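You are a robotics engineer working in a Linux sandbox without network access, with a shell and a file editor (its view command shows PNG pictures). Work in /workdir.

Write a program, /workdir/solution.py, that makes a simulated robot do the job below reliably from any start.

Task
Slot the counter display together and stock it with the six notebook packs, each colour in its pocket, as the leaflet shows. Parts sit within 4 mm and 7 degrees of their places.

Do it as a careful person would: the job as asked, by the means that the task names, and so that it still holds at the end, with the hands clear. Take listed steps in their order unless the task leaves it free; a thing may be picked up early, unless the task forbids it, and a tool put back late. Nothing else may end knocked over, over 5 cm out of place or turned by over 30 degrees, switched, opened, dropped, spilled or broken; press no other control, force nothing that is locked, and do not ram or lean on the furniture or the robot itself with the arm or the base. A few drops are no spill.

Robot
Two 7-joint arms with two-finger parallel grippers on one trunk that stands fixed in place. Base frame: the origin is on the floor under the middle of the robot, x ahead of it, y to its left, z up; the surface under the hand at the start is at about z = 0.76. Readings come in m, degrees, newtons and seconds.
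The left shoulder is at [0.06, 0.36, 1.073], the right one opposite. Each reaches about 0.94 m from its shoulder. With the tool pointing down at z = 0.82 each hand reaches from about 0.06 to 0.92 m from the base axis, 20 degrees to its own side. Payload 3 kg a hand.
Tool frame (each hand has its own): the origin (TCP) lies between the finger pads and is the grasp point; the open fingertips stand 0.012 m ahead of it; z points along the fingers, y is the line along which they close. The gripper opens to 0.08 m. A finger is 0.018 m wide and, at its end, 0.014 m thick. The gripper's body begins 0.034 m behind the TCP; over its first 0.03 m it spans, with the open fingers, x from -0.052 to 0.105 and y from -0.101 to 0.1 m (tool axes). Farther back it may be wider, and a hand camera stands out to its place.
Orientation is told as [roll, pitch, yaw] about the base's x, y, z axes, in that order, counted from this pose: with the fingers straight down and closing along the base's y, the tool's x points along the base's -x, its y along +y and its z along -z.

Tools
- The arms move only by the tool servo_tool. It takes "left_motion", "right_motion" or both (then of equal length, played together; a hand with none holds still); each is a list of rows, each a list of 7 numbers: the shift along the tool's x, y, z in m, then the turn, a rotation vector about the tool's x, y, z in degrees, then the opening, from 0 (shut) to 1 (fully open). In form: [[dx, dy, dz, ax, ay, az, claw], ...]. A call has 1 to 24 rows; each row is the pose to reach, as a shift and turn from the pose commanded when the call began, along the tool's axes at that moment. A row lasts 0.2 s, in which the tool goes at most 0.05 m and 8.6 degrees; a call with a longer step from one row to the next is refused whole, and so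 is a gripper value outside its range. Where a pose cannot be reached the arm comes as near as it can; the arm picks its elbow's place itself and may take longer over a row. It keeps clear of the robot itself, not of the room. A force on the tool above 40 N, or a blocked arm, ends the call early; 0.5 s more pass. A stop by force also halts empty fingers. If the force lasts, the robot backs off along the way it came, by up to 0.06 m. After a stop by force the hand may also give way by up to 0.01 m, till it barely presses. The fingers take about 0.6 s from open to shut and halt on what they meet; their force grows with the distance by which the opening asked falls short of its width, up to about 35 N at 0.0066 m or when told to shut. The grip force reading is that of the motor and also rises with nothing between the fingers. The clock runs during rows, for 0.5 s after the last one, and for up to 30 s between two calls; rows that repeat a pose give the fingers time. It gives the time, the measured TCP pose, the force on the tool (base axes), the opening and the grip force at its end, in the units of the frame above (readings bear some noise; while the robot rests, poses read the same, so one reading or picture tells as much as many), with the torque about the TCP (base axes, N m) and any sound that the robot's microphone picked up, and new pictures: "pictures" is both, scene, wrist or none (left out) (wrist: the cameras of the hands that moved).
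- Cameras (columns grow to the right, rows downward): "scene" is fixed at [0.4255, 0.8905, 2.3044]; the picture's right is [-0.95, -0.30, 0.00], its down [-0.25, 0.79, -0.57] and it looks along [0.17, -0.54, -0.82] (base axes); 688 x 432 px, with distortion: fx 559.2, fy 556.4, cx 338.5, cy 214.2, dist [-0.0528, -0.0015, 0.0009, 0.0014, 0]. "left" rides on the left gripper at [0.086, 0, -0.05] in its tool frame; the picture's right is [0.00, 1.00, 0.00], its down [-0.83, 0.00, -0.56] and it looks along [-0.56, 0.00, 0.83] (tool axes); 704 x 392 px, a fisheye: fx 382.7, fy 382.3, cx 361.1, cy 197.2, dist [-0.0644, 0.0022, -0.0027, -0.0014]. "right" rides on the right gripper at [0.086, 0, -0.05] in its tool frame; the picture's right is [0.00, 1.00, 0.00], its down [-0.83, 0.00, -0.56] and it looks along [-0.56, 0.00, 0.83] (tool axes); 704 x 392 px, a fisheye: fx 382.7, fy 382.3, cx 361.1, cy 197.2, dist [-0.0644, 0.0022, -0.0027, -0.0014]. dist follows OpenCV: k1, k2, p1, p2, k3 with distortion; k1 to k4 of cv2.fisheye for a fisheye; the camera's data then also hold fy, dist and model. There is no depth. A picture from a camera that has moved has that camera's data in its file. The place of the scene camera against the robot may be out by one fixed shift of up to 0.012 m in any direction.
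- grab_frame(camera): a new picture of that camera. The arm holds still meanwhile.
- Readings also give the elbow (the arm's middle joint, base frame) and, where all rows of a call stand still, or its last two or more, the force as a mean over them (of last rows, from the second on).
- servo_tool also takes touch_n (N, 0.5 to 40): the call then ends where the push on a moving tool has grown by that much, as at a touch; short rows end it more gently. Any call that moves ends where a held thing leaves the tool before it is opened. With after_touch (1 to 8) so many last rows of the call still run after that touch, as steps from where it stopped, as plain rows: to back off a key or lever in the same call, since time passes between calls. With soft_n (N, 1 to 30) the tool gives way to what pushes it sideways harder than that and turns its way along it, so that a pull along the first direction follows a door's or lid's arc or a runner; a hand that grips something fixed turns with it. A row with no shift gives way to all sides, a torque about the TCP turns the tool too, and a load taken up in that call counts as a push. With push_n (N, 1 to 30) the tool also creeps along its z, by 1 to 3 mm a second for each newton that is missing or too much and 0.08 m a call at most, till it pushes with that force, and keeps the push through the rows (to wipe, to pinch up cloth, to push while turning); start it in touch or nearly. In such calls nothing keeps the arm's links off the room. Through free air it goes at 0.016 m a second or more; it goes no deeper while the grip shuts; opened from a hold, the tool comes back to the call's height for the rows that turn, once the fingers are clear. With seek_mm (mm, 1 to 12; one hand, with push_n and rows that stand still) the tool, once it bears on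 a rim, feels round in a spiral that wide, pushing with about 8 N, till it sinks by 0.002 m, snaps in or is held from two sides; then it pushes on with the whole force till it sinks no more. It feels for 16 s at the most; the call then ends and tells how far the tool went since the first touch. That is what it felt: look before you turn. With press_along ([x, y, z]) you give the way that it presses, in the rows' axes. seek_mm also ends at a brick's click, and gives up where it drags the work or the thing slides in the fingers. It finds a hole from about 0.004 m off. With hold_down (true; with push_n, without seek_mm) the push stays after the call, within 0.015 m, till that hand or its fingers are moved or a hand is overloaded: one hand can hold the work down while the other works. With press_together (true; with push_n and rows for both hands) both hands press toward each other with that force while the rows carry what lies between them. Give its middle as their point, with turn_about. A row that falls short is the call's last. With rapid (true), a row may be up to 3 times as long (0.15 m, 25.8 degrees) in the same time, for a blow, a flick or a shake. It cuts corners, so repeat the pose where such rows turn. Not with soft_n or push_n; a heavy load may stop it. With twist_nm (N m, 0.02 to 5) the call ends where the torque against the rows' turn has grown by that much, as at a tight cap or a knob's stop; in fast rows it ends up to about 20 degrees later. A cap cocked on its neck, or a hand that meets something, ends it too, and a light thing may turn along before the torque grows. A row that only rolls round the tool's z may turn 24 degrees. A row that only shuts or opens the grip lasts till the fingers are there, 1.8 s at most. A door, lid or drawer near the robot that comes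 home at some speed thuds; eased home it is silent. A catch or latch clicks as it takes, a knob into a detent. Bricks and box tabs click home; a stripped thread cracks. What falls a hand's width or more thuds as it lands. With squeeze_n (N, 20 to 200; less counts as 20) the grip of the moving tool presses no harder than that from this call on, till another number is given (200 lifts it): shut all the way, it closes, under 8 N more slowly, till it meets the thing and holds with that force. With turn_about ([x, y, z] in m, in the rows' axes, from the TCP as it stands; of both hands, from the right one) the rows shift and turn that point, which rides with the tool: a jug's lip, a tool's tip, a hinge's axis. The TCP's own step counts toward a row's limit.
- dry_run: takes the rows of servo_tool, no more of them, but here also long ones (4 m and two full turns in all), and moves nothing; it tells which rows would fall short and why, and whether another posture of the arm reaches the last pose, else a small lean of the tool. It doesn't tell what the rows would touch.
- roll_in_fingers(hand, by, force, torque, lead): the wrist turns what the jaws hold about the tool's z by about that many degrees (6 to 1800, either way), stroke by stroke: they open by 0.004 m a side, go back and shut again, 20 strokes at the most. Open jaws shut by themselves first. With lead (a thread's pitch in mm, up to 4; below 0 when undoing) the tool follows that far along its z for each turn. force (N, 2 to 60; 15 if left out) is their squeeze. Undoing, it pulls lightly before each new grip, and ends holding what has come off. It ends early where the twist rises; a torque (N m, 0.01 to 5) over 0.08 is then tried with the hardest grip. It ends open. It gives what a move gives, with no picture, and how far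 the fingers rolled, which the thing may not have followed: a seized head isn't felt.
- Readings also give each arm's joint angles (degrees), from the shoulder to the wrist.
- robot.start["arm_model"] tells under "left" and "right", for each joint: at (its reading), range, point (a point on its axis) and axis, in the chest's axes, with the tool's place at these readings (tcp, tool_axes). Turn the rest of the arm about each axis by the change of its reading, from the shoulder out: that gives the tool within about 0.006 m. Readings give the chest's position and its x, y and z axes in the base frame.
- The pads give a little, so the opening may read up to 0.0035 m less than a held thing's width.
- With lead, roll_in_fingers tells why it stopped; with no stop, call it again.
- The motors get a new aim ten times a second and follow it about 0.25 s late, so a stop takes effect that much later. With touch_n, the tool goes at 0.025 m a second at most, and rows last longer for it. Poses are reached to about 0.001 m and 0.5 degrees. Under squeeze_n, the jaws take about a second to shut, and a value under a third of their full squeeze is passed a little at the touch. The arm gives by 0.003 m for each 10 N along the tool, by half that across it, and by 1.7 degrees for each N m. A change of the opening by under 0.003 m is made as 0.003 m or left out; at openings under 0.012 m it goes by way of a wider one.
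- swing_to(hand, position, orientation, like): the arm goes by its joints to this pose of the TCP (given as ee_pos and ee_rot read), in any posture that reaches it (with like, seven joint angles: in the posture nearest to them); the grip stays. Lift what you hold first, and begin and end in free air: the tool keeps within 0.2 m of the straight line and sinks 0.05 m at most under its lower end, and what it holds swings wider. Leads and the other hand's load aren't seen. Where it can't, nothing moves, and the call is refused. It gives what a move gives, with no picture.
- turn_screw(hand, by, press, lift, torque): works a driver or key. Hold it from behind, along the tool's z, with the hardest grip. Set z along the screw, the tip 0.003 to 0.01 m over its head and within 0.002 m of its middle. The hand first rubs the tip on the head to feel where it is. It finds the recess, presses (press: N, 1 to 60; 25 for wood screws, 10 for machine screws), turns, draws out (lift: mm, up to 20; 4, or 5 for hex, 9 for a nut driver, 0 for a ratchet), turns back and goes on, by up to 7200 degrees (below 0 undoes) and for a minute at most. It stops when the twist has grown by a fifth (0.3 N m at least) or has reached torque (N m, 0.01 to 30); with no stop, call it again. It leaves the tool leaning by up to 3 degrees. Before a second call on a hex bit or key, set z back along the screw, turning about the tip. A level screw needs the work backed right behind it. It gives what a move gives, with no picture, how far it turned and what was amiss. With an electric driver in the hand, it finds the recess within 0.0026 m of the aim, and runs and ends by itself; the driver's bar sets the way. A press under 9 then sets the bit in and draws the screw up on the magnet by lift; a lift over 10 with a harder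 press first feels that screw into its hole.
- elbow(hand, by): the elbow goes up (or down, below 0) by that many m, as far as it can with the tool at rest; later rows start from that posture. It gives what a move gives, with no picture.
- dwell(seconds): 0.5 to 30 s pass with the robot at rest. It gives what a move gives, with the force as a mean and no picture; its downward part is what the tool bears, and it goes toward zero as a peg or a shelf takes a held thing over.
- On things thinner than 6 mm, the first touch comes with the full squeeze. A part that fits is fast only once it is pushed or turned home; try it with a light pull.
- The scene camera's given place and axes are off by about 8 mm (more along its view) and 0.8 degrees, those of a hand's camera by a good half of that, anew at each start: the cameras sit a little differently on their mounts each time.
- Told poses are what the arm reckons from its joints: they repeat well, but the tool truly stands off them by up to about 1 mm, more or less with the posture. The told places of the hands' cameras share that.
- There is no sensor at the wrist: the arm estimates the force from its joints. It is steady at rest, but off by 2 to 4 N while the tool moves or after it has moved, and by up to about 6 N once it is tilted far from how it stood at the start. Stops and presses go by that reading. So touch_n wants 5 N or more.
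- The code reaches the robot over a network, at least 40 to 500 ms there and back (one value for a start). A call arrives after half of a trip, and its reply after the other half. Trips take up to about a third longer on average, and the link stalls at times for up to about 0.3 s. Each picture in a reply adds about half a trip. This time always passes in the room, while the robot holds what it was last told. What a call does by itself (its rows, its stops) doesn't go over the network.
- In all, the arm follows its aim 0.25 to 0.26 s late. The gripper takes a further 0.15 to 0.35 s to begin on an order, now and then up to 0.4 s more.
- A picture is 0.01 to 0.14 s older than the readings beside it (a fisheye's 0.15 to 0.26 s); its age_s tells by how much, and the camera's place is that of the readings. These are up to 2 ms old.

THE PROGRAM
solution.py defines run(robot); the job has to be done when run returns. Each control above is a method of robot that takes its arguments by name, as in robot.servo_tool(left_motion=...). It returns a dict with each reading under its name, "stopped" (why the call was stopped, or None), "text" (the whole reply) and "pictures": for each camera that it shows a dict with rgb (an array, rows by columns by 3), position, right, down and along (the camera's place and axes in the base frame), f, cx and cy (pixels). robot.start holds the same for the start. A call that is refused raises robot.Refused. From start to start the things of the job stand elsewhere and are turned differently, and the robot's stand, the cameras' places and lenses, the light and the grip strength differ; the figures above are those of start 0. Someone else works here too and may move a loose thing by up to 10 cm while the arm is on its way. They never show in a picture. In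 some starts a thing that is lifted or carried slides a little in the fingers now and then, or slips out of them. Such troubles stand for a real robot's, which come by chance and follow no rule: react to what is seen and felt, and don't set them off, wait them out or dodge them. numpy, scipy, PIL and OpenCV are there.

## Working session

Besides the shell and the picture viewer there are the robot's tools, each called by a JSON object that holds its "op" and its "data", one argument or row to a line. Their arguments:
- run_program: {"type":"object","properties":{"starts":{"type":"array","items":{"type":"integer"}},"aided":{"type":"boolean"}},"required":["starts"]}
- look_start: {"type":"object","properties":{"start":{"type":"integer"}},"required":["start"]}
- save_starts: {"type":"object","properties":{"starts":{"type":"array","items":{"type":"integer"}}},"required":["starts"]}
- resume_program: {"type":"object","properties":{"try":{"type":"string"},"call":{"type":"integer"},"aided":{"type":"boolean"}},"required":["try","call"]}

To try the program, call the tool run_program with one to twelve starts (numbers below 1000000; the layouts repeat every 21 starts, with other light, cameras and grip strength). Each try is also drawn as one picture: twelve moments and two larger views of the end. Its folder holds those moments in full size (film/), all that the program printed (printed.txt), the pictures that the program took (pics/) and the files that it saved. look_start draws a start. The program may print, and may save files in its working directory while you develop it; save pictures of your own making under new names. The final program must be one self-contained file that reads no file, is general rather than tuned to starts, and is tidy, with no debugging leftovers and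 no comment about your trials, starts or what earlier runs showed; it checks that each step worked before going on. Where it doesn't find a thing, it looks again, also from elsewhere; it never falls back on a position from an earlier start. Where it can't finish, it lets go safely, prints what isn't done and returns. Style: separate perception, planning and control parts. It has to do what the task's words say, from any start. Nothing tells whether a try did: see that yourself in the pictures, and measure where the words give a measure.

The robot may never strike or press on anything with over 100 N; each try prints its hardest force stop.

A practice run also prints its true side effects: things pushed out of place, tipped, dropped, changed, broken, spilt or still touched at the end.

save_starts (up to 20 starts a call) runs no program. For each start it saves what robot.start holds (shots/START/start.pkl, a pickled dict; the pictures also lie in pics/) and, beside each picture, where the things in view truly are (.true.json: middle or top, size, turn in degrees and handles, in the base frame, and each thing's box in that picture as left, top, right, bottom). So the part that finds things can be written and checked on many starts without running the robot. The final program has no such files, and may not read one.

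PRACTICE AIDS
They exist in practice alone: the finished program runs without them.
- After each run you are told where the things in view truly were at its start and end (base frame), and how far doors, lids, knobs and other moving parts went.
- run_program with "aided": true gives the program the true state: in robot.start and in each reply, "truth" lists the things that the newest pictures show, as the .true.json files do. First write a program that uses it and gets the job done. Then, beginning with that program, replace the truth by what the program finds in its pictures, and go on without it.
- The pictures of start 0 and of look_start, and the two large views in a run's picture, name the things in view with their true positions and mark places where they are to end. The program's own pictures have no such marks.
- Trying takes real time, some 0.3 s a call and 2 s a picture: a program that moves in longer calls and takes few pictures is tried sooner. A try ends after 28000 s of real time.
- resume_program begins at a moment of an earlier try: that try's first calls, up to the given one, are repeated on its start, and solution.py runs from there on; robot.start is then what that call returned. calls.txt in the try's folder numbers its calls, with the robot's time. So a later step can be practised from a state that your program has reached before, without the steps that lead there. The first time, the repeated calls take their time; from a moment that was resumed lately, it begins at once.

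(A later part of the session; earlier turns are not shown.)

```bash
cd /workdir && sed -n 1,400p src/e_job.py
```

```text
# ======================================================================================
# JOB
# ======================================================================================

REST = {hand: tool_pose((0.38, 0.57 * SIDE[hand], 1.06)) for hand in HANDS}
SURVEYS = (
    (("left", (0.4, 0.22, 1.12), 0, 0), ("left", (0.6, 0.25, 1.12), 0, 0),
     ("right", (0.4, -0.2, 1.12), 0, 0), ("right", (0.62, -0.2, 1.13), -25, 0),
     ("right", (0.74, -0.4, 1.13), 10, -10)),
    (("left", (0.42, 0.45, 1.15), -50, 0), ("left", (0.66, 0.3, 1.15), -90, 0),
     ("left", (0.42, 0.15, 1.15), 30, 0), ("right", (0.42, -0.15, 1.15), -30, 0),
     ("right", (0.45, -0.5, 1.15), 40, 0), ("right", (0.72, -0.2, 1.15), -40, -10)),
)
ATTEMPTS = 7
OFFSETS = np.array([(0, 0, 0), (0, -1, 0), (0, 1.2, 0), (1, 0, 0), (-1, 0, 0), (0, -1.8, 0), (0, 2, 0)]) / 1000    # of the tries at a place
SEATED = 0.007                                  # a part this near to its floor is past all narrows


class Handling:
    """Moves the hands among the things on the table: looks, takes, hands over and puts down."""

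    def __init__(self, robot):
        self.arms, self.table = Arms(robot), Table()
        self.held = {}                  # hand: the grasp that it has made

    # ---- Moving and looking

    def view(self, hand):
        arms = self.arms
        return View(arms.picture(hand), hand, self.table.mounts[hand],
                    {h: arms.tool(h) for h in HANDS}, {h: arms.opening(h) for h in HANDS})

    def movers(self, hand):
        return hand_movers(self.arms.opening(hand), self.held.get(hand))

    def hand_at(self, hand):
        """The hand and its load, where they are now."""
        bodies = self.movers(hand)
        move_bodies(bodies, self.arms.aim[hand])
        return bodies

    def loaded_hand(self, hand):
        return self.hand_at(hand) if hand in self.held else []

    def go(self, hand, goal, make_way=True):
        """Takes a hand and its load along a free route; an idle hand in the way goes to rest first."""
        other = OTHER[hand]
        path, room = route(hand, self.arms.aim[hand], goal, self.movers(hand), self.table.scene() + self.loaded_hand(other))
        if room < -0.002:
            raise Trouble(f"there is no free way for the {hand} hand")
        if make_way and other not in self.held:
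            if clearance(self.movers(hand), path, self.hand_at(other), 0.08).min() < 0.065:
                self.rest(other)
        self.arms.travel(hand, path)

    def rest(self, hand, afresh=False):
        with suppress(FellShort):
            self.go(hand, REST[hand], make_way=False)
        if afresh or self.arms.wound_up(hand):
            self.arms.unwind(hand, REST[hand])

    def lower(self, hand, distance, newtons=8.0, narrows=()):
        """Goes down that far, gently at first, at last and past the narrows, which are given as depths.
        Returns how much of the way is left."""
        start = self.arms.tool(hand)[2, 3]
        self.arms.probe(hand, np.outer(cautious_steps(distance, [0.003, *narrows, distance - 0.003]), -EZ), newtons)
        return distance - (start - self.arms.tool(hand)[2, 3])

    def look_from(self, hand, tool):
        self.arms.set_opening(hand, FULL_OPENING)
        with suppress(FellShort):
            self.go(hand, tool)
        return self.view(hand)

    def lookout(self, hand, target, bearings, keep_off=(), **options):
        """Where an empty hand can see the target from. Its bearings count toward the other side."""
        return plan_lookout(hand, target, [-SIDE[hand] * bearing for bearing in bearings],
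                            self.table.scene(), [*self.loaded_hand(OTHER[hand]), *keep_off], **options)

    def look_at(self, hand, target, bearings, **options):
        tool = self.lookout(hand, target, bearings, **options)
        if tool is None:
            raise Trouble(f"the {hand} hand finds no place to look from")
        return self.look_from(hand, tool)

    def look_round(self, target):
        """Views of the table round the target, from high up and from one side after another."""
        near = "left" if target[1] > 0 else "right"
        for hand, bearing in ((near, 130), (near, 65), (near, 0), (OTHER[near], 50), (OTHER[near], 105), (near, -55)):
            tool = self.lookout(hand, np.array([*target[:2], TABLE_Z + 0.03]), (bearing, bearing - 20, bearing + 20),
                                distances=(0.38, 0.44, 0.5), slants=((65, 0), (52, 0)))
            if tool is not None and hand not in self.held:
                if OTHER[hand] not in self.held:
                    self.rest(OTHER[hand])
                yield self.look_from(hand, tool)

    def survey(self):
        views = []
        for hand in HANDS:
            self.arms.straight(hand, raised(self.arms.aim[hand], 1.12 - self.arms.aim[hand][2, 3]))
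        for stations in SURVEYS:
            for hand in HANDS:
                self.arms.straight(OTHER[hand], raised(REST[OTHER[hand]], 0.06), 0.045)
                for _, position, yaw, pitch in (station for station in stations if station[0] == hand):
                    self.arms.straight(hand, tool_pose(position, yaw, pitch), 0.045)
                    views.append(self.view(hand))
            missing = self.table.read(views)
            if missing is None:
                return
        raise Trouble(f"the {missing} was not found")

    def locate(self, body, views, span=0.012):
        """Makes sure of the place of the body and its group from these views, or else from further ones."""
        group = self.table.group_of(body)
        if self.table.confirm(views, group, span, [body for hand in self.held for body in self.hand_at(hand)[2:]]):
            return
        if group in self.table.loose:
            self.search_for(body)
            return
        views = []
        for view in self.look_round(group[0].middle):
            views.append(view)
            if self.table.find_again(views, group):
                return
        raise Trouble(f"the {group[0].name} is lost")

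    def search_for(self, part):
        """Looks for a part that is not where it was: round that place first, then farther off."""
        self.table.lose(part)
        views = []
        for shift in ((0, 0, 0), (-0.12, 0.14, 0), (-0.12, -0.14, 0), (0.16, 0, 0)):
            target, views = part.middle + shift, views[:2]
            for count, view in enumerate(self.look_round(target), 1):
                views.append(view)
                if count == 4 and self.table.find_lost(views, part, target):
                    return
            if len(views) > 1 and self.table.find_lost(views, part, target):
                return
        raise Trouble(f"the {part.name} is lost")

    # ---- Taking and putting down

    def take(self, plan, name):
        """Grips a part. The plan gives the grasp, with its part, for things as they stand now."""
        for _ in range(6):
            grasp = plan()
            if grasp is None:
                raise Trouble(f"the {name} cannot be gripped where it is")
            hand, part, tool = grasp.hand, grasp.part, as_gripped(grasp.part) @ grasp.grip
            views = [self.look_from(hand, within_reach(hand, backed_off(tool, STAND_OFF)))]
            stand_off = self.arms.aim[hand]
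            self.locate(part, views)
            distance, angle = gap_between(tool, as_gripped(part) @ grasp.grip)
            if distance > 0.008 or angle > 5 or self.arms.aim[hand] is not stand_off:
                continue
            if part in self.table.racked and not self.table.measure_racked(views, part):
                self.search_for(part)
            elif ways_to_take(part, [grasp], self.table.scene(), least=0.0) and self.close_on(grasp, as_gripped(part)):
                return hand
        raise Trouble(f"the {name} could not be gripped")

    def close_on(self, grasp, place):
        """Goes in from the stand-off, rights the part to that pose, and grips. Fingers that take a thin
        part by its edges first feel for what it lies on."""
        arms, hand, part, tool = self.arms, grasp.hand, grasp.part, place @ grasp.grip
        lean = ((part.pose - place) @ backed_off(grasp.grip, grasp.depth - FINGER_TIP))[:3, 3]
        steps = cautious_steps(grasp.depth + WAY_IN, [WAY_IN])
        part.snags.append(grasp.first_grip)
        arms.set_opening(hand, grasp.gape)
        arms.straight(hand, pose(lean) @ backed_off(tool, grasp.depth + WAY_IN), 0.015)
        if not arms.probe(hand, np.outer(steps, tool[:3, 2]) - np.outer(np.clip((steps - WAY_IN) / 0.009 - 0.4, 0, 1), lean)):
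            part.pose = place
            arms.settle(hand, tool, np.zeros(3), 0.0006)
            if grasp.depth < PLATE and arms.probe(hand, np.outer(np.arange(1, 6) * 0.001, tool[:3, 2]), 6):
                arms.straight(hand, backed_off(arms.aim[hand], 0.0004))
            asked, squeeze = hold_for(part, grasp)
            arms.set_opening(hand, asked, squeeze)
            if max(asked + 0.002, grasp.width - 0.003) < arms.opening(hand) < grasp.width + 0.003:
                self.held[hand] = grasp
                arms.gripping.add(hand)
                part.snags.pop()
                return True
            arms.set_opening(hand, grasp.gape)
        arms.straight(hand, within_reach(hand, backed_off(tool, STAND_OFF)), 0.015)
        return False

    def lift_out(self, hand):
        """A post that leans is wedged in its stand, and so it is set upright first."""
        arms, part = self.arms, self.held[hand].part
        part.homes.append(part.pose)
        self.table.remove(part)
        upright = stood_up(part.pose) if part.kind == "post" else part.pose
        tool = within_reach(hand, upright @ inverse(part.pose) @ arms.aim[hand])
        part.pose = upright
        lifted = within_reach(hand, pose(way_out(part, tool, self.movers(hand), self.table.scene())) @ tool)
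        arms.travel(hand, leg(hand, arms.aim[hand], tool, 0.003, 1.2) + [tool] + leg(hand, tool, lifted, 0.008))

    def let_go(self, hand):
        hold = self.held.pop(hand)
        self.arms.gripping.discard(hand)
        self.arms.set_opening(hand, hold.gape)
        with suppress(FellShort):
            self.arms.straight(hand, within_reach(hand, backed_off(self.arms.aim[hand], hold.depth + 0.018)), 0.012)

    def hand_over(self, giver, goal):
        """The other hand takes the part over, with a grasp that suits the goal or leads to one that does."""
        hold, taker = self.held[giver], OTHER[giver]
        part = hold.part
        takers, scene = [grasp for grasp, _ in goal.ways(all_grasps(part.kind))], self.table.scene()
        meeting = next(itertools.chain(meetings(hold, takers, scene), relays(hold, takers, scene)), None)
        if meeting is None:
            raise Trouble(f"the {part.name} cannot be handed over")
        grasp, place = meeting
        self.rest(taker)
        self.go(giver, place @ hold.grip)
        for _ in range(3):
            part.pose = self.arms.tool(giver) @ inverse(hold.flat_grip)
            views = [self.look_from(taker, backed_off(part.pose @ grasp.grip, STAND_OFF)), self.view(giver)]
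            before = part.pose
            if not self.table.measure_offered(views, part, self.arms.tool(giver)):
                raise Trouble(f"the {part.name} is not to be seen in the fingers")
            hold.grip = inverse(part.pose) @ self.arms.tool(giver)
            if gap_between(before @ grasp.grip, part.pose @ grasp.grip)[0] < 0.008 and self.close_on(grasp, part.pose):
                self.let_go(giver)
                self.rest(giver)
                return
        raise Trouble(f"the {part.name} could not be handed over")

    def pick(self, part, goal):
        """Gets the part into a hand in a way that suits the goal. Returns that hand and the part's pose there."""
        table = self.table
        for _ in range(5):
            if not self.held:
                if [part] in table.loose:
                    self.make_grippable(part, goal)
                self.lift_out(self.take(lambda: plan_pick(part, table.scene(), goal), part.name))
            (hand, hold), = self.held.items()
            for _, place in goal.ways([hold], least=0.0):
                return hand, place
            stops = (place for stop in plan_stops(part, goal, table.scene()) for _, place in stop.ways([hold], least=0.0))
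            place = next(stops, None)
            if place is None:
                self.hand_over(hand, goal)
            else:
                self.put_down(hand, place)
        raise Trouble(f"the {part.name} is held the wrong way")

    def put_down(self, hand, place):
        hold = self.held[hand]
        self.go(hand, raised(place @ hold.grip, 0.035))
        self.lower(hand, 0.037)
        hold.part.pose = max((place @ turn for turn in turns_of(hold.part)), key=lambda turned: turned[2, 2].round(2))
        self.table.loose.append([hold.part])
        self.let_go(hand)

    def put_aside(self, hand):
        """Puts what the hand holds on a free spot of the table, the way up that it is held."""
        hold = self.held[hand]
        held = self.arms.aim[hand] @ inverse(hold.grip)
        place = plan_aside(hold, held, self.table.scene())
        if place is None:
            raise Trouble(f"there is no room to put the {hold.part.name} down")
        self.put_down(hand, place)

    def free_hands(self):
        """After a step that went wrong: notes what has left the fingers, and takes empty hands into free air."""
        arms, table = self.arms, self.table
        for hand, hold in list(self.held.items()):
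            if hold.part in table.scene():
                self.let_go(hand)
            elif not arms.holds(hand):
                del self.held[hand]
                arms.gripping.discard(hand)
                if not self.held:
                    hold.part.pose = arms.tool(hand) @ inverse(hold.grip)
                    table.lose(hold.part)
        for hand in HANDS:
            if hand not in self.held:
                with suppress(FellShort):
                    for tool in (backed_off(arms.aim[hand], 0.04), raised(backed_off(arms.aim[hand], 0.04), 0.03)):
                        if tool[2, 3] < REST[hand][2, 3] + 0.1:
                            arms.straight(hand, within_reach(hand, tool), 0.015)

    # ---- Sliding things over the table

    def overlook(self, body):
        """A view of the whole of a thing on the table, from the nearer hand."""
        return self.look_at("left" if body.middle[1] > 0 else "right", body.middle, (25, 50, 0, 75),
                            distances=(0.3, 0.35, 0.4, 0.46), slants=((62, 0), (50, 0)))

    def hover(self, tools):
        """Brings shut hands over these poses. Two hands need their plain postures to come close together."""
        for hand in HANDS:
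            if hand not in tools or len(tools) > 1:
                self.rest(hand, afresh=hand in tools)
        for hand, tool in tools.items():
            self.arms.set_opening(hand, 0)
            self.go(hand, raised(tool, 0.05), make_way=False)

    def rise_and_see(self, hands, body, place):
        """Lifts the hands off a thing that they were to slide to that place, and sees how far it came."""
        aim, group, start = self.arms.aim, self.table.group_of(body), body.pose
        self.arms.follow({hand: [raised(aim[hand], lift) for lift in (0.01, 0.04, 0.07)] for hand in hands})
        aim.update({hand: self.arms.tool(hand) for hand in hands})
        place_bodies(group, place)
        views = [self.overlook(body)]
        self.table.track(views, group, start)
        self.locate(body, views)

    def drag(self, body, hand, tools, newtons):
        """Draws a thing over the table with shut fingertips on its top."""
        arms = self.arms
        self.hover({hand: tools[0]})
        arms.straight(hand, raised(tools[0], 0.008))
        touched = self.lower(hand, 0.016, 6) > 0.001
        start = arms.tool(hand)
        if touched:
            arms.draw(hand, [tool[:3, 3] - tools[0][:3, 3] for tool in tools], newtons)
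        shift = pose((arms.tool(hand) - start)[:3, 3] * (1, 1, 0))
        self.rise_and_see([hand], body, come_to_rest(body.shape, shift @ body.pose))

    def nudge(self, part, handy):
        """Draws a part to a place where it is handy. Tells whether there was a way to."""
        plan = plan_nudge(part, self.table.scene(), handy)
        if plan is not None:
            self.drag(part, *plan, 16 if part.kind == "pack" else 6)
        return plan is not None

    def make_grippable(self, part, goal):
        """Draws a loose part to where it can be gripped."""
        for _ in range(3):
            if plan_pick(part, self.table.scene(), goal) or not self.nudge(part, functools.partial(plan_pick, goal=goal)):
                return


class Job(Handling):
    """The leaflet's steps, and what has to be made ready for them."""

    def __init__(self, robot):
        super().__init__(robot)
        self.steps = leaflet()
        self.site, self.homes = None, {}

    # ---- Making room

    def frame_at_site(self):
        return [Body("plinth", self.site), *self.table.display[1:],
                *(Body(step.name, self.site @ step.place) for step in self.steps_left()
                  if step.name == "panel" or step.name in BOARD_HEIGHT)]

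    def clear_away(self, zone):
        """Sets aside the risers that stand in the zone, or where they could not be gripped later."""
        table, frame, left = self.table, self.frame_at_site(), []

        def fine(riser, others):
            place = next(step.place for step in self.steps if step.name == riser.kind)
            pocket = Goal(riser, self.site @ place, frame, POCKETED[riser.kind])
            return room_for(riser, riser.pose, zone)[0] >= 0.02 and plan_grasp(riser, others + frame, pocket) is not None

        def goals_for(riser):
            others = table.scene(without=[riser])
            low, high = sorted(rack[0].pose[1, 3] for rack in table.racks[:2])
            spots = table_spots(riser.middle, (low - 0.115, high + 0.25))
            rooms = room_for(riser, spots, [*others, *frame, *zone])
            for margin, (spot, room) in itertools.product((0.05, 0.025), zip(spots, rooms)):
                if room >= margin and fine(Body(riser.kind, spot), others):
                    yield Goal(riser, spot, others)

        for _ in range(12):
            risers = [part for part, in table.loose if "riser" in part.kind and part not in left
                      and not fine(part, table.scene(without=[part, *table.display]))]
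            if not risers:
                return
            free = [riser for riser in risers if plan_grasp(riser, table.scene())]
            riser = max(free or risers, key=lambda body: body.middle[2])
            if not free and riser.pose[2, 2] > 0.99 and self.nudge(riser, functools.partial(plan_grasp, least=0.008)):
                continue
            goals = itertools.tee(itertools.islice(goals_for(riser), 40))
            goal = next(itertools.chain((goal for goal in goals[0] if plan_grasp(riser, table.scene(), goal)), goals[1]), None)
            if goal is not None:
                self.put_down(*self.pick(riser, goal))
            elif room_for(riser, riser.pose, zone)[0] >= 0.005:
                left.append(riser)
            else:
                raise Trouble(f"there is no room for the {riser.name}")
        raise Trouble("the risers could not be set aside")

    def bring_plinth(self):
        """Turns the plinth to face the robot, and slides it to where both hands reach all of it."""
        table, plinth = self.table, self.table.display[0]
        self.site = plan_site(plinth, table.racked)
        for attempt in range(14):
            slack = 1 + attempt // 9
            facing = abs(turn_to(plinth.pose, self.site)) < slack * SITE_TURN
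            goal = self.site if facing else pose(-TURNING_ROOM * EX) @ self.site
            distance = gap_between(plinth.pose, goal)[0]
            if facing and distance < slack * SITE_SHIFT:
                self.site = plinth.pose
```

```bash
cd /workdir && sed -n 400,780p src/e_job.py
```

```text
                self.site = plinth.pose
                return
            self.clear_away(swept_by(plinth, goal))
            if attempt == 0:
                self.locate(plinth, [self.overlook(plinth)])
            if distance > (0.1 if facing else 0.035) or not self.carry_plinth(goal):
                self.drag_plinth(goal)
        raise Trouble("the plinth could not be brought within reach")

    def drag_plinth(self, goal):
        display = self.table.display
        plan = plan_drag(display[0], goal, self.table.scene(without=display))
        if plan is None:
            raise Trouble("no hand gets at the plinth")
        self.drag(display[0], *plan, 16)

    def carry_plinth(self, goal):
        """Takes the plinth some way between both hands, with risers set aside for them. Tells whether there was a way."""
        arms, table, plinth = self.arms, self.table, self.table.display[0]
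        plan = plan_carry(plinth, goal, table.racked)
        if plan is None:
            return False
        paths, place = plan
        if any(len(free_run(hand, path, table.scene(without=[plinth]))) < len(path) for hand, path in paths.items()):
            hands = [body for path in paths.values() for tool in path for body in hand_bodies(tool, 0)]
            self.clear_away(swept_by(plinth, goal) + hands)
        self.hover({hand: path[0] for hand, path in paths.items()})
        down = {hand: [raised(path[0], lift) for lift in np.linspace(0.045, 0, 10)] for hand, path in paths.items()}
        if not arms.follow(down, touch_n=10):
            arms.follow(paths)
        self.rise_and_see(HANDS, plinth, place)
        return True

    def calibrate(self):
        plinth, views = self.table.display[0], []
        for hand in HANDS:
            for bearing, distance in ((0, 0.24), (85, 0.3), (160, 0.24), (60, 0.2)):
                views.append(self.look_at(hand, plinth.middle, (bearing, bearing - 20, bearing + 20),
                                          distances=distance + np.array([0, 0.04, 0.08, 0.14]), slants=((60, 0),)))
        self.locate(plinth, views)
        if self.table.calibrate(views, [self.table.display]) < 0.75:
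            raise Trouble("the cameras do not agree on the plinth")
        self.table.slack = 0.0005

    def fixtures(self, rack):
        """The things round a rack that cannot be set aside."""
        return [body for group in (self.table.display, *self.table.racks) if group is not rack for body in group]

    def slide_rack(self, rack, place):
        """Slides a rack over the table by one of the parts in it."""
        self.clear_away([Body(rack[0].kind, place)])
        hand = self.take(lambda: plan_handle(rack, place, self.table.scene(without=rack)), rack[0].name)
        motion = place @ inverse(rack[0].pose)
        self.arms.follow({hand: leg(hand, self.arms.aim[hand], motion @ self.arms.aim[hand], 0.005, 2)})
        self.let_go(hand)
        self.rise_and_see([hand], rack[0], place)

    def pull_rack(self, rack):
        place = plan_pull(rack, self.homes.setdefault(rack[0], rack[0].pose), self.fixtures(rack))
        if place is not None:
            self.slide_rack(rack, place)

    def return_racks(self):
        """A rack goes back as soon as its far parts are out."""
        for rack in self.table.racks[:2]:
            home = self.homes.get(rack[0], rack[0].pose)
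            if rack[1:] and gap_between(rack[0].pose, home)[0] > 0.03 and all_handy(rack, home, self.fixtures(rack)):
                self.slide_rack(rack, home)

    # ---- Fitting a part

    def goal_for(self, part, step):
        table = self.table
        return Goal(part, table.display[0].pose @ step.place, table.scene(), POCKETED.get(part.kind, 0.0))

    def grasp_for(self, part, step, scene=None):
        return plan_grasp(part, scene or self.table.scene(), self.goal_for(part, step))

    def choose(self, step):
        """The handiest part for the step; of the panels, the foremost."""
        parts = [part for part in self.table.scene(without=self.table.display) if part.name == step.name]
        return min(parts, key=lambda part: (part.kind != "panel" and cost_of(self.grasp_for(part, step)), part.middle[0]))

    def make_handy(self, step):
        """Makes room round a part that has no plain grasp, or draws its rack nearer. The near post
        is the handle of the stand, and so it waits till the far one is in reach."""
        table, part = self.table, step.part
        group = table.group_of(part)
        if group in table.loose:
            if plan_pick(part, table.scene(), self.goal_for(part, step)) is None:
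                self.clear_away([Body("reach", pose(part.middle), Shape().block(0.2, 0.2, 0.1, -0.1))])
            return
        for wanted in group[1:] if part.kind == "post" else [part]:
            if self.grasp_for(wanted, step) is None:
                grasp = self.grasp_for(wanted, step, [*table.display, *table.racked])
                if grasp is None:
                    self.pull_rack(group)
                else:
                    self.clear_away(hand_bodies(wanted.pose @ grasp.grip, FULL_OPENING))

    def height_over(self, hand, place):
        """How high the held part is over that place on the plinth."""
        return (self.arms.tool(hand) - self.table.display[0].pose @ place @ self.held[hand].grip)[2, 3]

    def carry_over(self, hand, place, lift):
        return self.table.display[0].pose @ raised(place, lift) @ self.held[hand].grip

    def measure_hold(self, hand, watcher):
        """Measures how the part sits in the fingers and where the display stands, from the holding
        hand's view and the other's."""
        hold, views, tool = self.held[hand], [self.view(hand), watcher], self.arms.tool(hand)
        hold.part.pose = tool @ inverse(hold.flat_grip)
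        self.locate(self.table.display[0], views, 0.004)
        if not self.table.measure_held(views, hold.part, tool):
            raise Trouble(f"the {hold.part.name} is not to be seen in the fingers")
        hold.grip = inverse(hold.part.pose) @ tool

    def align(self, hand, place, lift):
        """Brings the held part that high over its place, till the pictures show it there."""
        part = self.held[hand].part
        foot = part.shape.ends
        for _ in range(3):
            self.measure_hold(hand, self.view(OTHER[hand]))
            goal = self.table.display[0].pose @ raised(place, lift)
            miss = np.abs(apply(goal, foot) - apply(part.pose, foot))[:, :2].max()
            self.arms.settle(hand, goal @ self.held[hand].grip, apply(inverse(self.held[hand].grip), foot[1]))
            if miss < 0.0012:
                return

    def insert(self, hand, place):
        """Brings the held part into its place, as far down as the fingers have room. Returns how
        far it has yet to slide."""
        table, hold = self.table, self.held[hand]
        part, plinth = hold.part, table.display[0]
        entering = entering_pose(part.kind, place, hand)
        low = lift_for([Body(part.kind, np.eye(4))], plinth.pose @ entering, table.display, 0.004)
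        low += 0.003 * (part.kind == "post")
        high = low + 0.04
        self.go(hand, self.carry_over(hand, entering, high))
        bearings = {"panel": (70, 55, 85), "post": (100, 115, 85)}.get(part.kind, (45, 30, 60))
        upright = hand_bodies(self.carry_over(hand, place, 0), 0) if part.kind == "post" else []
        watcher = self.look_at(OTHER[hand], apply(plinth.pose @ entering, (0, 0, low + 0.02)), bearings, keep_off=upright)
        for attempt in range(1 if part.kind == "header" else 4):
            offset = OFFSETS[part.misses % len(OFFSETS)]
            self.measure_hold(hand, self.view(OTHER[hand]) if attempt else watcher)
            self.arms.straight(hand, self.carry_over(hand, entering, max(low, self.height_over(hand, entering))))
            descent = leg(hand, self.arms.aim[hand], self.carry_over(hand, entering, low), 0.0033)
            if self.arms.follow({hand: descent}, touch_n=8):
                if part.kind == "post":
                    self.note_length(hand, entering)
            else:
                self.align(hand, pose(offset) @ entering, low)
                drop = max(lift_for(hand_movers(opening), self.carry_over(hand, place, 0), table.display, 0.0015)
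                           for opening in (hold.width, hold.gape))
                if drop > POCKETED.get(part.kind, 0.0) + GUIDED.get(part.kind, 0.004):
                    raise Trouble(f"the {part.name} has slid in the fingers")
                if part.kind == "panel":
                    self.slot_in(hand, entering, place)
                elif part.kind == "post":
                    self.plug_in(hand, entering, place)
                elif part.kind in POCKETED:
                    self.slide_in(hand, place, drop, offset)
                elif part.kind in BOARD_HEIGHT:
                    self.work_in(hand, place, drop)
                else:
                    self.lower(hand, self.height_over(hand, place) + 0.0035)
                if self.has_gone_in(hand, place, drop):
                    return drop
            part.misses += 1
            self.arms.straight(hand, raised(self.arms.aim[hand], high - self.height_over(hand, entering)), 0.01)
        raise Trouble(f"the {part.name} does not go in")

    def has_gone_in(self, hand, place, drop):
        """A plate that catches at one end turns in the fingers, and so it is looked at once more."""
        part = self.held[hand].part
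        most = POST_SLOT / 2 if part.kind == "header" else max(drop + 0.003, SEATED)
        if not part.thin or self.height_over(hand, place) >= most:
            return self.height_over(hand, place) < most
        self.measure_hold(hand, self.view(OTHER[hand]))
        heights = (apply(part.pose, part.shape.ends) - apply(self.table.display[0].pose @ place, part.shape.ends))[:, 2]
        return heights.max() < most + 0.002

    def work_in(self, hand, place, drop):
        """Lowers the held part into its place. Where it catches, it is wiggled under a light push."""
        part = self.held[hand].part
        for _ in range(4):
            height = self.height_over(hand, place)
            self.lower(hand, height - (drop or -0.0035), 8, [height - NOTCH_ENTRY] * (part.kind in BOARD_HEIGHT))
            height = self.height_over(hand, place)
            if height < max(drop + 0.003, SEATED):
                return
            self.arms.wiggle(hand, raised(self.table.display[0].pose @ place, height), 0.002)
            if not max(drop + 0.003, SEATED) < self.height_over(hand, place) < height - 0.002:
                return

    def slide_in(self, hand, place, drop, offset):
        """A pocket's back wall is higher than its front: the part keeps off that wall till it is
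        past its top, and then goes down close along it."""
        arms = self.arms
        if self.lower(hand, min(0.011, self.height_over(hand, place) - drop)) < 0.002:
            shift = self.table.display[0].pose[:3, :3] @ (0.002 * EY - offset)
            arms.follow({hand: [pose(shift) @ arms.aim[hand]] * 2})
            if self.height_over(hand, place) > drop + 0.001:
                self.work_in(hand, place, drop)

    def slot_in(self, hand, entering, place):
        """A panel's back corner finds the slot first; then its foot follows and is levelled."""
        arms, across = self.arms, self.table.display[0].pose[:3, 0]
        grip, deep = self.held[hand].grip, SLOT_DEPTH - 0.012
        for width in (0, 0.003, 0.0045):
            if self.height_over(hand, entering) > deep + 0.003:
                if width:
                    sweep = [across * width * share - 0.001 * EZ for share in np.sin(np.linspace(0, 2 * np.pi, 21))]
                    arms.follow({hand: [pose(shift) @ arms.aim[hand] for shift in sweep]})
                self.lower(hand, self.height_over(hand, entering) - deep, 6)
        if self.height_over(hand, entering) <= deep + 0.003:
            level = arms.aim[hand] @ inverse(entering @ grip) @ place @ grip
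            arms.follow({hand: leg(hand, arms.aim[hand], level, 0.002, 0.8)})
            self.lower(hand, self.height_over(hand, place) + 0.0035)

    def note_length(self, hand, entering):
        """A leaning post that touches the rim of its hole shows how far it reaches out of the
        fingers. Returns by how much that was misjudged."""
        hold, error = self.held[hand], self.height_over(hand, entering) - (SLOT_DEPTH - 0.0015)
        hold.grip = raised(hold.grip, error)
        return abs(error)

    def plug_in(self, hand, entering, place):
        """A post's lowest corner dips into the hole and is led into that corner of it; then the
        post is set upright and goes down."""
        arms, way = self.arms, self.table.display[0].pose[:3, :3] @ post_corner(hand)
        if self.lower(hand, self.height_over(hand, entering) - 0.012, 6) > 0.001:
            if self.note_length(hand, entering) > 0.006:
                return
            slope = np.tan(np.radians(POST_LEAN))
            shifts = np.outer(np.linspace(0, POST_INSET + 0.0035, 8), way - slope * EZ) + 0.0003 * EZ
            arms.follow({hand: [pose(shift) @ arms.aim[hand] for shift in shifts]})
            if self.lower(hand, self.height_over(hand, entering) - 0.0125, 6) > 0.0015:
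                return
        upright = self.carry_over(hand, place, self.height_over(hand, entering))
        arms.follow({hand: leg(hand, arms.aim[hand], upright, 0.005, 1.2)})
        self.lower(hand, self.height_over(hand, place) + 0.0035)

    def release(self, hand, place, drop):
        """Lets the part go in its place. Where it has a way to slide yet, the fingers guide it."""
        hold = self.held[hand]
        hold.part.pose = self.table.display[0].pose @ place
        self.table.display.append(hold.part)
        if drop:
            self.arms.set_opening(hand, hold.width + 0.003)
        self.let_go(hand)
        self.arms.set_opening(hand, FULL_OPENING)

    def check(self, step, views):
        """Measures where the step's part has come to stand on the display."""
        self.locate(self.table.display[0], views, 0.004)
        if not (self.table.measure_fitted(views, step.part) and self.table.sits(step.part, step.place)):
            self.table.lose(step.part)
            raise Trouble(f"the {step.name} does not sit in its place")

    def true_up(self, step):
        """Looks at a post from its side and from the front. If it leans, sets it upright between the fingers."""
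        arms, table, post = self.arms, self.table, step.part
        hands = [hand for hand in HANDS if hand not in self.held]
        hand = max(hands, key=lambda hand: -SIDE[hand] * step.place[0, 3])
        for attempt in range(3):
            views = [self.look_at(hand, post.middle + 0.07 * EZ, (bearing, bearing - 15, bearing + 15)) for bearing in (100, 15)]
            self.check(step, views)
            if post.fallen:
                post.pose = right_way_round(views, post, table.scene(), post.pose)
                if not table.sits(post, step.place):
                    table.remove(post)
                    table.loose.append([post])
                    raise Trouble("a post is in the wrong way round")
            place = table.display[0].pose @ step.place
            grasp = plan_true_up(post, place, table.scene(without=[post]), hands) if leans(post) else None
            if grasp is None or attempt == 2:
                break
            hand, tool = grasp.hand, place @ grasp.grip
            self.go(hand, backed_off(tool, STAND_OFF))
            arms.set_opening(hand, grasp.gape)
            if not arms.probe(hand, np.outer(cautious_steps(STAND_OFF, [STAND_OFF]), tool[:3, 2])):
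                for opening in (POST_SIDE + 0.008, POST_SIDE + 0.002, grasp.gape):
                    arms.set_opening(hand, opening)
                post.pose = turned_like(post, place)
            arms.straight(hand, backed_off(tool, STAND_OFF), 0.012)
        if leans(post):
            raise Trouble("a post leans")
        post.pose = turned_like(post, place)

    def fit(self, step):
        if [step] != self.steps_left()[:1]:
            return
        if step.part is None:
            step.part = self.choose(step)
        for hand in HANDS:
            if hand in self.held and self.held[hand].part is not step.part:
                self.put_aside(hand)
            if hand not in self.held and self.arms.wound_up(hand):
                self.rest(hand)
        if step.name == "header":
            for hand in self.held:
                self.rest(hand)
            for post in (step for step in self.steps if step.name == "post"):
                self.true_up(post)
        if not self.held:
            self.make_handy(step)
        hand, place = self.pick(step.part, self.goal_for(step.part, step))
        place = inverse(self.table.display[0].pose) @ place
        self.release(hand, place, self.insert(hand, place))
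        self.check(step, [self.view(hand), self.view(OTHER[hand])])

    # ---- The whole job

    def steps_left(self):
        return [step for step in self.steps if step.part not in self.table.display]

    def recover(self, afresh):
        """Brings hands and beliefs back in order after a step that went wrong; afresh, also the postures."""
        table = self.table
        self.free_hands()
        for hand in HANDS:
            if afresh:
                self.rest(hand, afresh)
        for hand, hold in list(self.held.items()):
            if hold.part not in [step.part for step in self.steps]:
                self.put_aside(hand)
        for part in list(table.lost):
            steps = [step for step in self.steps_left() if step.name == part.name]
            part.homes += [table.display[0].pose @ step.place for step in steps]
            self.search_for(part)
            for step in steps:
                if table.sits(part, step.place):
                    for other in steps:
                        other.part = part if other is step else None
                    table.remove(part)
                    table.display.append(part)

    def persist(self, action, *arguments):
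        """Does one thing, with fresh attempts where it goes wrong."""
        fell_short = False
        for attempt in range(ATTEMPTS):
            try:
                if attempt:
                    self.recover(fell_short)
                return action(*arguments)
            except Trouble as trouble:
                if attempt == ATTEMPTS - 1:
                    raise
                print(f"Trying again: {trouble}.")
                fell_short = isinstance(trouble, FellShort)

    def work(self):
        for action in (self.survey, self.bring_plinth, self.calibrate):
            self.persist(action)
        while self.steps_left():
            self.persist(self.fit, self.steps_left()[0])
            self.persist(self.return_racks)

    def finish(self):
        """Puts down what is still held, and takes the hands clear."""
        with suppress(Trouble):
            self.free_hands()
        for hand in HANDS:
            with suppress(Trouble):
                if hand in self.held:
                    self.put_aside(hand)
                self.rest(hand)


def run(robot):
    job = Job(robot)
    try:
        job.work()
        print("The display is built and stocked.")
    except Trouble as trouble:
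        print(f"Giving up: {trouble}. Not in place: {', '.join(step.name for step in job.steps_left())}.")
    finally:
        job.finish()
```

```bash
cd /workdir && cat src/d_control.py dev/lib.py dev/sub.py
```

```text
# ======================================================================================
# CONTROL
# ======================================================================================

GIVE = 0.0004                                   # of an arm, for each newton
PLAIN_POSTURE = [30, -30, 0, 140, 0, 65, 30]


class Trouble(Exception):
    """A step did not go as planned."""


class FellShort(Trouble):
    """A hand came only near to its goal."""


class Arms:
    """Moves the arms through poses of the base frame, and keeps their latest readings."""

    ROWS = 22

    def __init__(self, robot):
        self.robot, self.state = robot, robot.start
        self.aim = {hand: self.tool(hand) for hand in HANDS}
        self.claw = {hand: min(1.0, self.opening(hand) / FULL_OPENING) for hand in HANDS}
        self.gripping = set()

    def call(self, control, **arguments):
        try:
            return getattr(self.robot, control)(**arguments)
        except self.robot.Refused as refusal:
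            raise Trouble(f"the robot refused: {refusal}") from refusal

    def tool(self, hand):
        roll, pitch, yaw = self.state[f"{hand}_ee_rot"]
        return pose(self.state[f"{hand}_ee_pos"], yaw, pitch, roll) @ DOWN

    def opening(self, hand):
        return self.state[f"{hand}_gripper_width"]

    def force(self, hand):
        return np.array(self.state[f"{hand}_contact_force"])

    def holds(self, hand):
        """Whether something keeps the fingers wider apart than they were told."""
        return self.opening(hand) > self.claw[hand] * FULL_OPENING + 0.0018

    def picture(self, hand):
        return self.call("grab_frame", camera=hand)["pictures"][hand]

    def play(self, pieces, **options):
        motions = {f"{hand}_motion": [[*pose_step(inverse(self.aim[hand]) @ tool).tolist(), self.claw[hand]]
                                      for tool in piece] for hand, piece in pieces.items()}
        self.state = self.call("servo_tool", **motions, **options)
        for hand, piece in pieces.items():
            self.aim[hand] = self.tool(hand) if self.state["stopped"] else piece[-1]

    def follow(self, paths, **options):
        """Takes each hand through its poses, one row each. Returns why it stopped early, if so."""
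        for first in range(0, max(map(len, paths.values())), self.ROWS):
            self.play({hand: path[first:first + self.ROWS] for hand, path in paths.items()}, **options)
            for hand in self.gripping:
                if not self.holds(hand):
                    raise Trouble(f"the {hand} hand has lost what it held")
            if self.state["stopped"]:
                return self.state["stopped"]
        return None

    def travel(self, hand, path):
        """A move through free air."""
        stopped = self.follow({hand: path})
        distance, angle = gap_between(self.tool(hand), path[-1])
        if not stopped and (distance > 0.002 or angle > 1):
            self.aim[hand] = self.tool(hand)
            stopped = self.follow({hand: leg(hand, self.aim[hand], path[-1]) + path[-1:]})
            distance, angle = gap_between(self.tool(hand), path[-1])
        if stopped:
            raise Trouble(f"the {hand} hand was {stopped}")
        if distance > 0.008 or angle > 3:
            self.aim[hand] = self.tool(hand)
            raise FellShort(f"the {hand} hand fell short of its goal")
        self.aim[hand] = blend(self.aim[hand], self.tool(hand), 0.3)

    def straight(self, hand, goal, step=0.03):
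        self.travel(hand, leg(hand, self.aim[hand], goal, step))

    def wound_up(self, hand):
        """Whether the elbow has wandered off to one side."""
        return not -80 < self.state[f"{hand}_joint angles"][2] < 25

    def unwind(self, hand, tool):
        """Takes up the plain posture for this pose; the hand may swing wide meanwhile."""
        turn = Rotation.from_matrix((tool @ DOWN)[:3, :3]).as_euler("xyz", degrees=True)
        self.state = self.call("swing_to", hand=hand, position=tool[:3, 3].tolist(), orientation=turn.tolist(),
                               like=PLAIN_POSTURE)
        self.aim[hand] = self.tool(hand) if self.state["stopped"] else tool

    def settle(self, hand, goal, point, tolerance=0.0003):
        """Goes to the pose, then trims it till a point of the tool's frame reads as in place."""
        self.straight(hand, goal, 0.015)
        for _ in range(3):
            miss = apply(goal, point) - apply(self.tool(hand), point)
            if np.linalg.norm(miss) < tolerance:
                break
            self.follow({hand: [pose(0.8 * miss) @ self.aim[hand]] * 2})

    def probe(self, hand, shifts, newtons=8.0):
        """Moves through shifts from the present aim till the tool touches. Tells whether it did."""
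        return self.follow({hand: [pose(shift) @ self.aim[hand] for shift in shifts]}, touch_n=newtons) is not None

    def wiggle(self, hand, frame, width):
        """Presses down lightly while the tool sways along and about the axes of a level frame."""
        phases = np.linspace(0, 2 * np.pi, self.ROWS + 1)[1:]
        sways = [pose((0.5 * width * np.sin(3 * phase), width * np.sin(2 * phase), 0), 200 * width * np.sin(3 * phase))
                 for phase in phases]
        self.follow({hand: [frame @ sway @ inverse(frame) @ self.aim[hand] for sway in sways]},
                    push_n=7, press_along=(-self.aim[hand][2, :3]).tolist())
        self.aim[hand] = raised(self.tool(hand), -GIVE * max(0, self.force(hand)[2]))

    def draw(self, hand, shifts, newtons):
        """Presses down on what the hand touches while it makes these shifts."""
        path = [pose(shift) @ self.aim[hand] for shift in shifts]
        self.follow({hand: path[:1] * 2 + path}, push_n=newtons, press_along=(-self.aim[hand][2, :3]).tolist())
        self.aim[hand] = self.tool(hand)

    def set_opening(self, hand, width, squeeze=200):
        claw = float(np.clip(width / FULL_OPENING, 0, 1))
        if claw != self.claw[hand]:
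            self.claw[hand] = claw
            self.play({hand: [self.aim[hand]] * 2}, squeeze_n=squeeze)
import sys, pickle, time, glob
import numpy as np
np.set_printoptions(precision=4,suppress=True,linewidth=200)
src="".join(open(f).read() for f in sorted(glob.glob("/workdir/src/[a-e]*_*.py")))
exec(compile(src,'solution','exec'))
def mkview(p,mount=np.eye(4)):
    T=np.eye(4); T[:3,3],T[:3,:3]=p['ee']; far=pose((0,0,5))
    h=p['hand']; o='left' if h=='right' else 'right'
    return View(p,h,mount,{h:T,o:far},{h:p['width'],o:0.08})
def overlay(view,bodies,scene,sc=2,crop=None,match=True):
    im=cv2.resize(np.ascontiguousarray(view.rgb[:,:,::-1]),None,fx=sc,fy=sc,interpolation=cv2.INTER_CUBIC)
    for l in outlines([view],bodies,scene,2000):
        px=view.project(l.points); ok=l.borne_out()
        for (u,v),o in zip(px,ok):
            cv2.circle(im,(int(((u+.5)*sc-.5)*16),int(((v+.5)*sc-.5)*16)),14,(0,255,0) if o else (255,0,255),-1,cv2.LINE_AA,4)
    return np.ascontiguousarray(im[::-1,::-1])
def mosaic(ims,nc,fn='/workdir/v/a.png'):
    ims=list(ims)
    while len(ims)%nc: ims.append(ims[0]*0)
    cv2.imwrite(fn,np.vstack([np.hstack(ims[i:i+nc]) for i in range(0,len(ims),nc)]))
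def at(kind,contents,place):
    g=loaded(kind,contents); place_bodies(g,place); return g
import json, os
_CAM=np.eye(4); _CAM[:3,:3]=np.array([[0,1,0],[-0.829,0,-0.559],[-0.559,0,0.829]]).T; _CAM[:3,3]=[0.086,0,-0.05]; _CAM=rigid(_CAM)
class _U(pickle.Unpickler):
    def persistent_load(s,i): return SHAPES[i[1:]] if i[0]=='S' else None if i=='R' else globals()[i[1:]]
def rundir(run): return sorted(glob.glob(f'/workdir/runs/{run}*'))[0]
def load_state(run,call):
    fs=sorted(glob.glob(rundir(run)+'/state_*.pkl')); f=[x for x in fs if int(os.path.basename(x)[6:10])<=call][-1]
    return _U(open(f,'rb')).load()
def picfile(run,call):
    d=rundir(run)
    files=sorted((f for f in glob.glob(d+'/pics/*.png') if not os.path.basename(f).startswith('000_')),key=lambda f:int(os.path.basename(f).split('_')[0]))
    grabs=[int(l.split()[0]) for l in open(d+'/calls.txt') if 'grab_frame' in l]
    n=min(len(files),len(grabs))
    return files[-n:][int(np.argmin([abs(g-call) for g in grabs[-n:]]))]
def view_of(run,call,mounts,width=0.08):
    f=picfile(run,call); p=json.load(open(f[:-4]+'.json')); p['rgb']=cv2.imread(f)[:,:,::-1].copy()
    h='left' if 'left' in os.path.basename(f) else 'right'; T=np.eye(4); T[:3,:3]=np.array([p['right'],p['down'],p['along']]).T; T[:3,3]=p['position']
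    return View(p,h,mounts[h],{h:rigid(T)@inverse(_CAM),OTHER[h]:pose((0,0,5))},{h:width,OTHER[h]:0.08})
def fmt(T):
    e=Rotation.from_matrix(T[:3,:3]).as_euler('xyz',degrees=True); return '(%.1f %.1f %.1f | %.2f %.2f %.2f)'%(*(T[:3,3]*1e3),*e)
def dd(a,b):
    s=pose_step(inverse(a)@b); return '(%.2f %.2f %.2f | %.2f %.2f %.2f)'%(*(s[:3]*1e3),*s[3:])
def grabs(run,a,b): return [int(l.split()[0]) for l in open(rundir(run)+'/calls.txt') if 'grab_frame' in l and a<int(l.split()[0])<=b]
def stages(run): return [(int(os.path.basename(f)[6:10]),os.path.basename(f)[11:-4]) for f in sorted(glob.glob(rundir(run)+'/state_*.pkl'))]
T='/workdir/src/bc_table.py'
A,B,S,C,D,J=['/workdir/src/'+n+'.py' for n in ('a_model','b_perception','bb_search','c_planning','d_control','e_job')]
def sub(f, a, b):
    s=open(f).read(); assert s.count(a)==1, (f,a,s.count(a)); open(f,'w').write(s.replace(a,b))
def between(f, a, b, new):
    s=open(f).read(); assert s.count(a)==1,(a,s.count(a)); i=s.index(a); j=s.index(b,i) if b else len(s); open(f,'w').write(s[:i]+new+s[j:])
```

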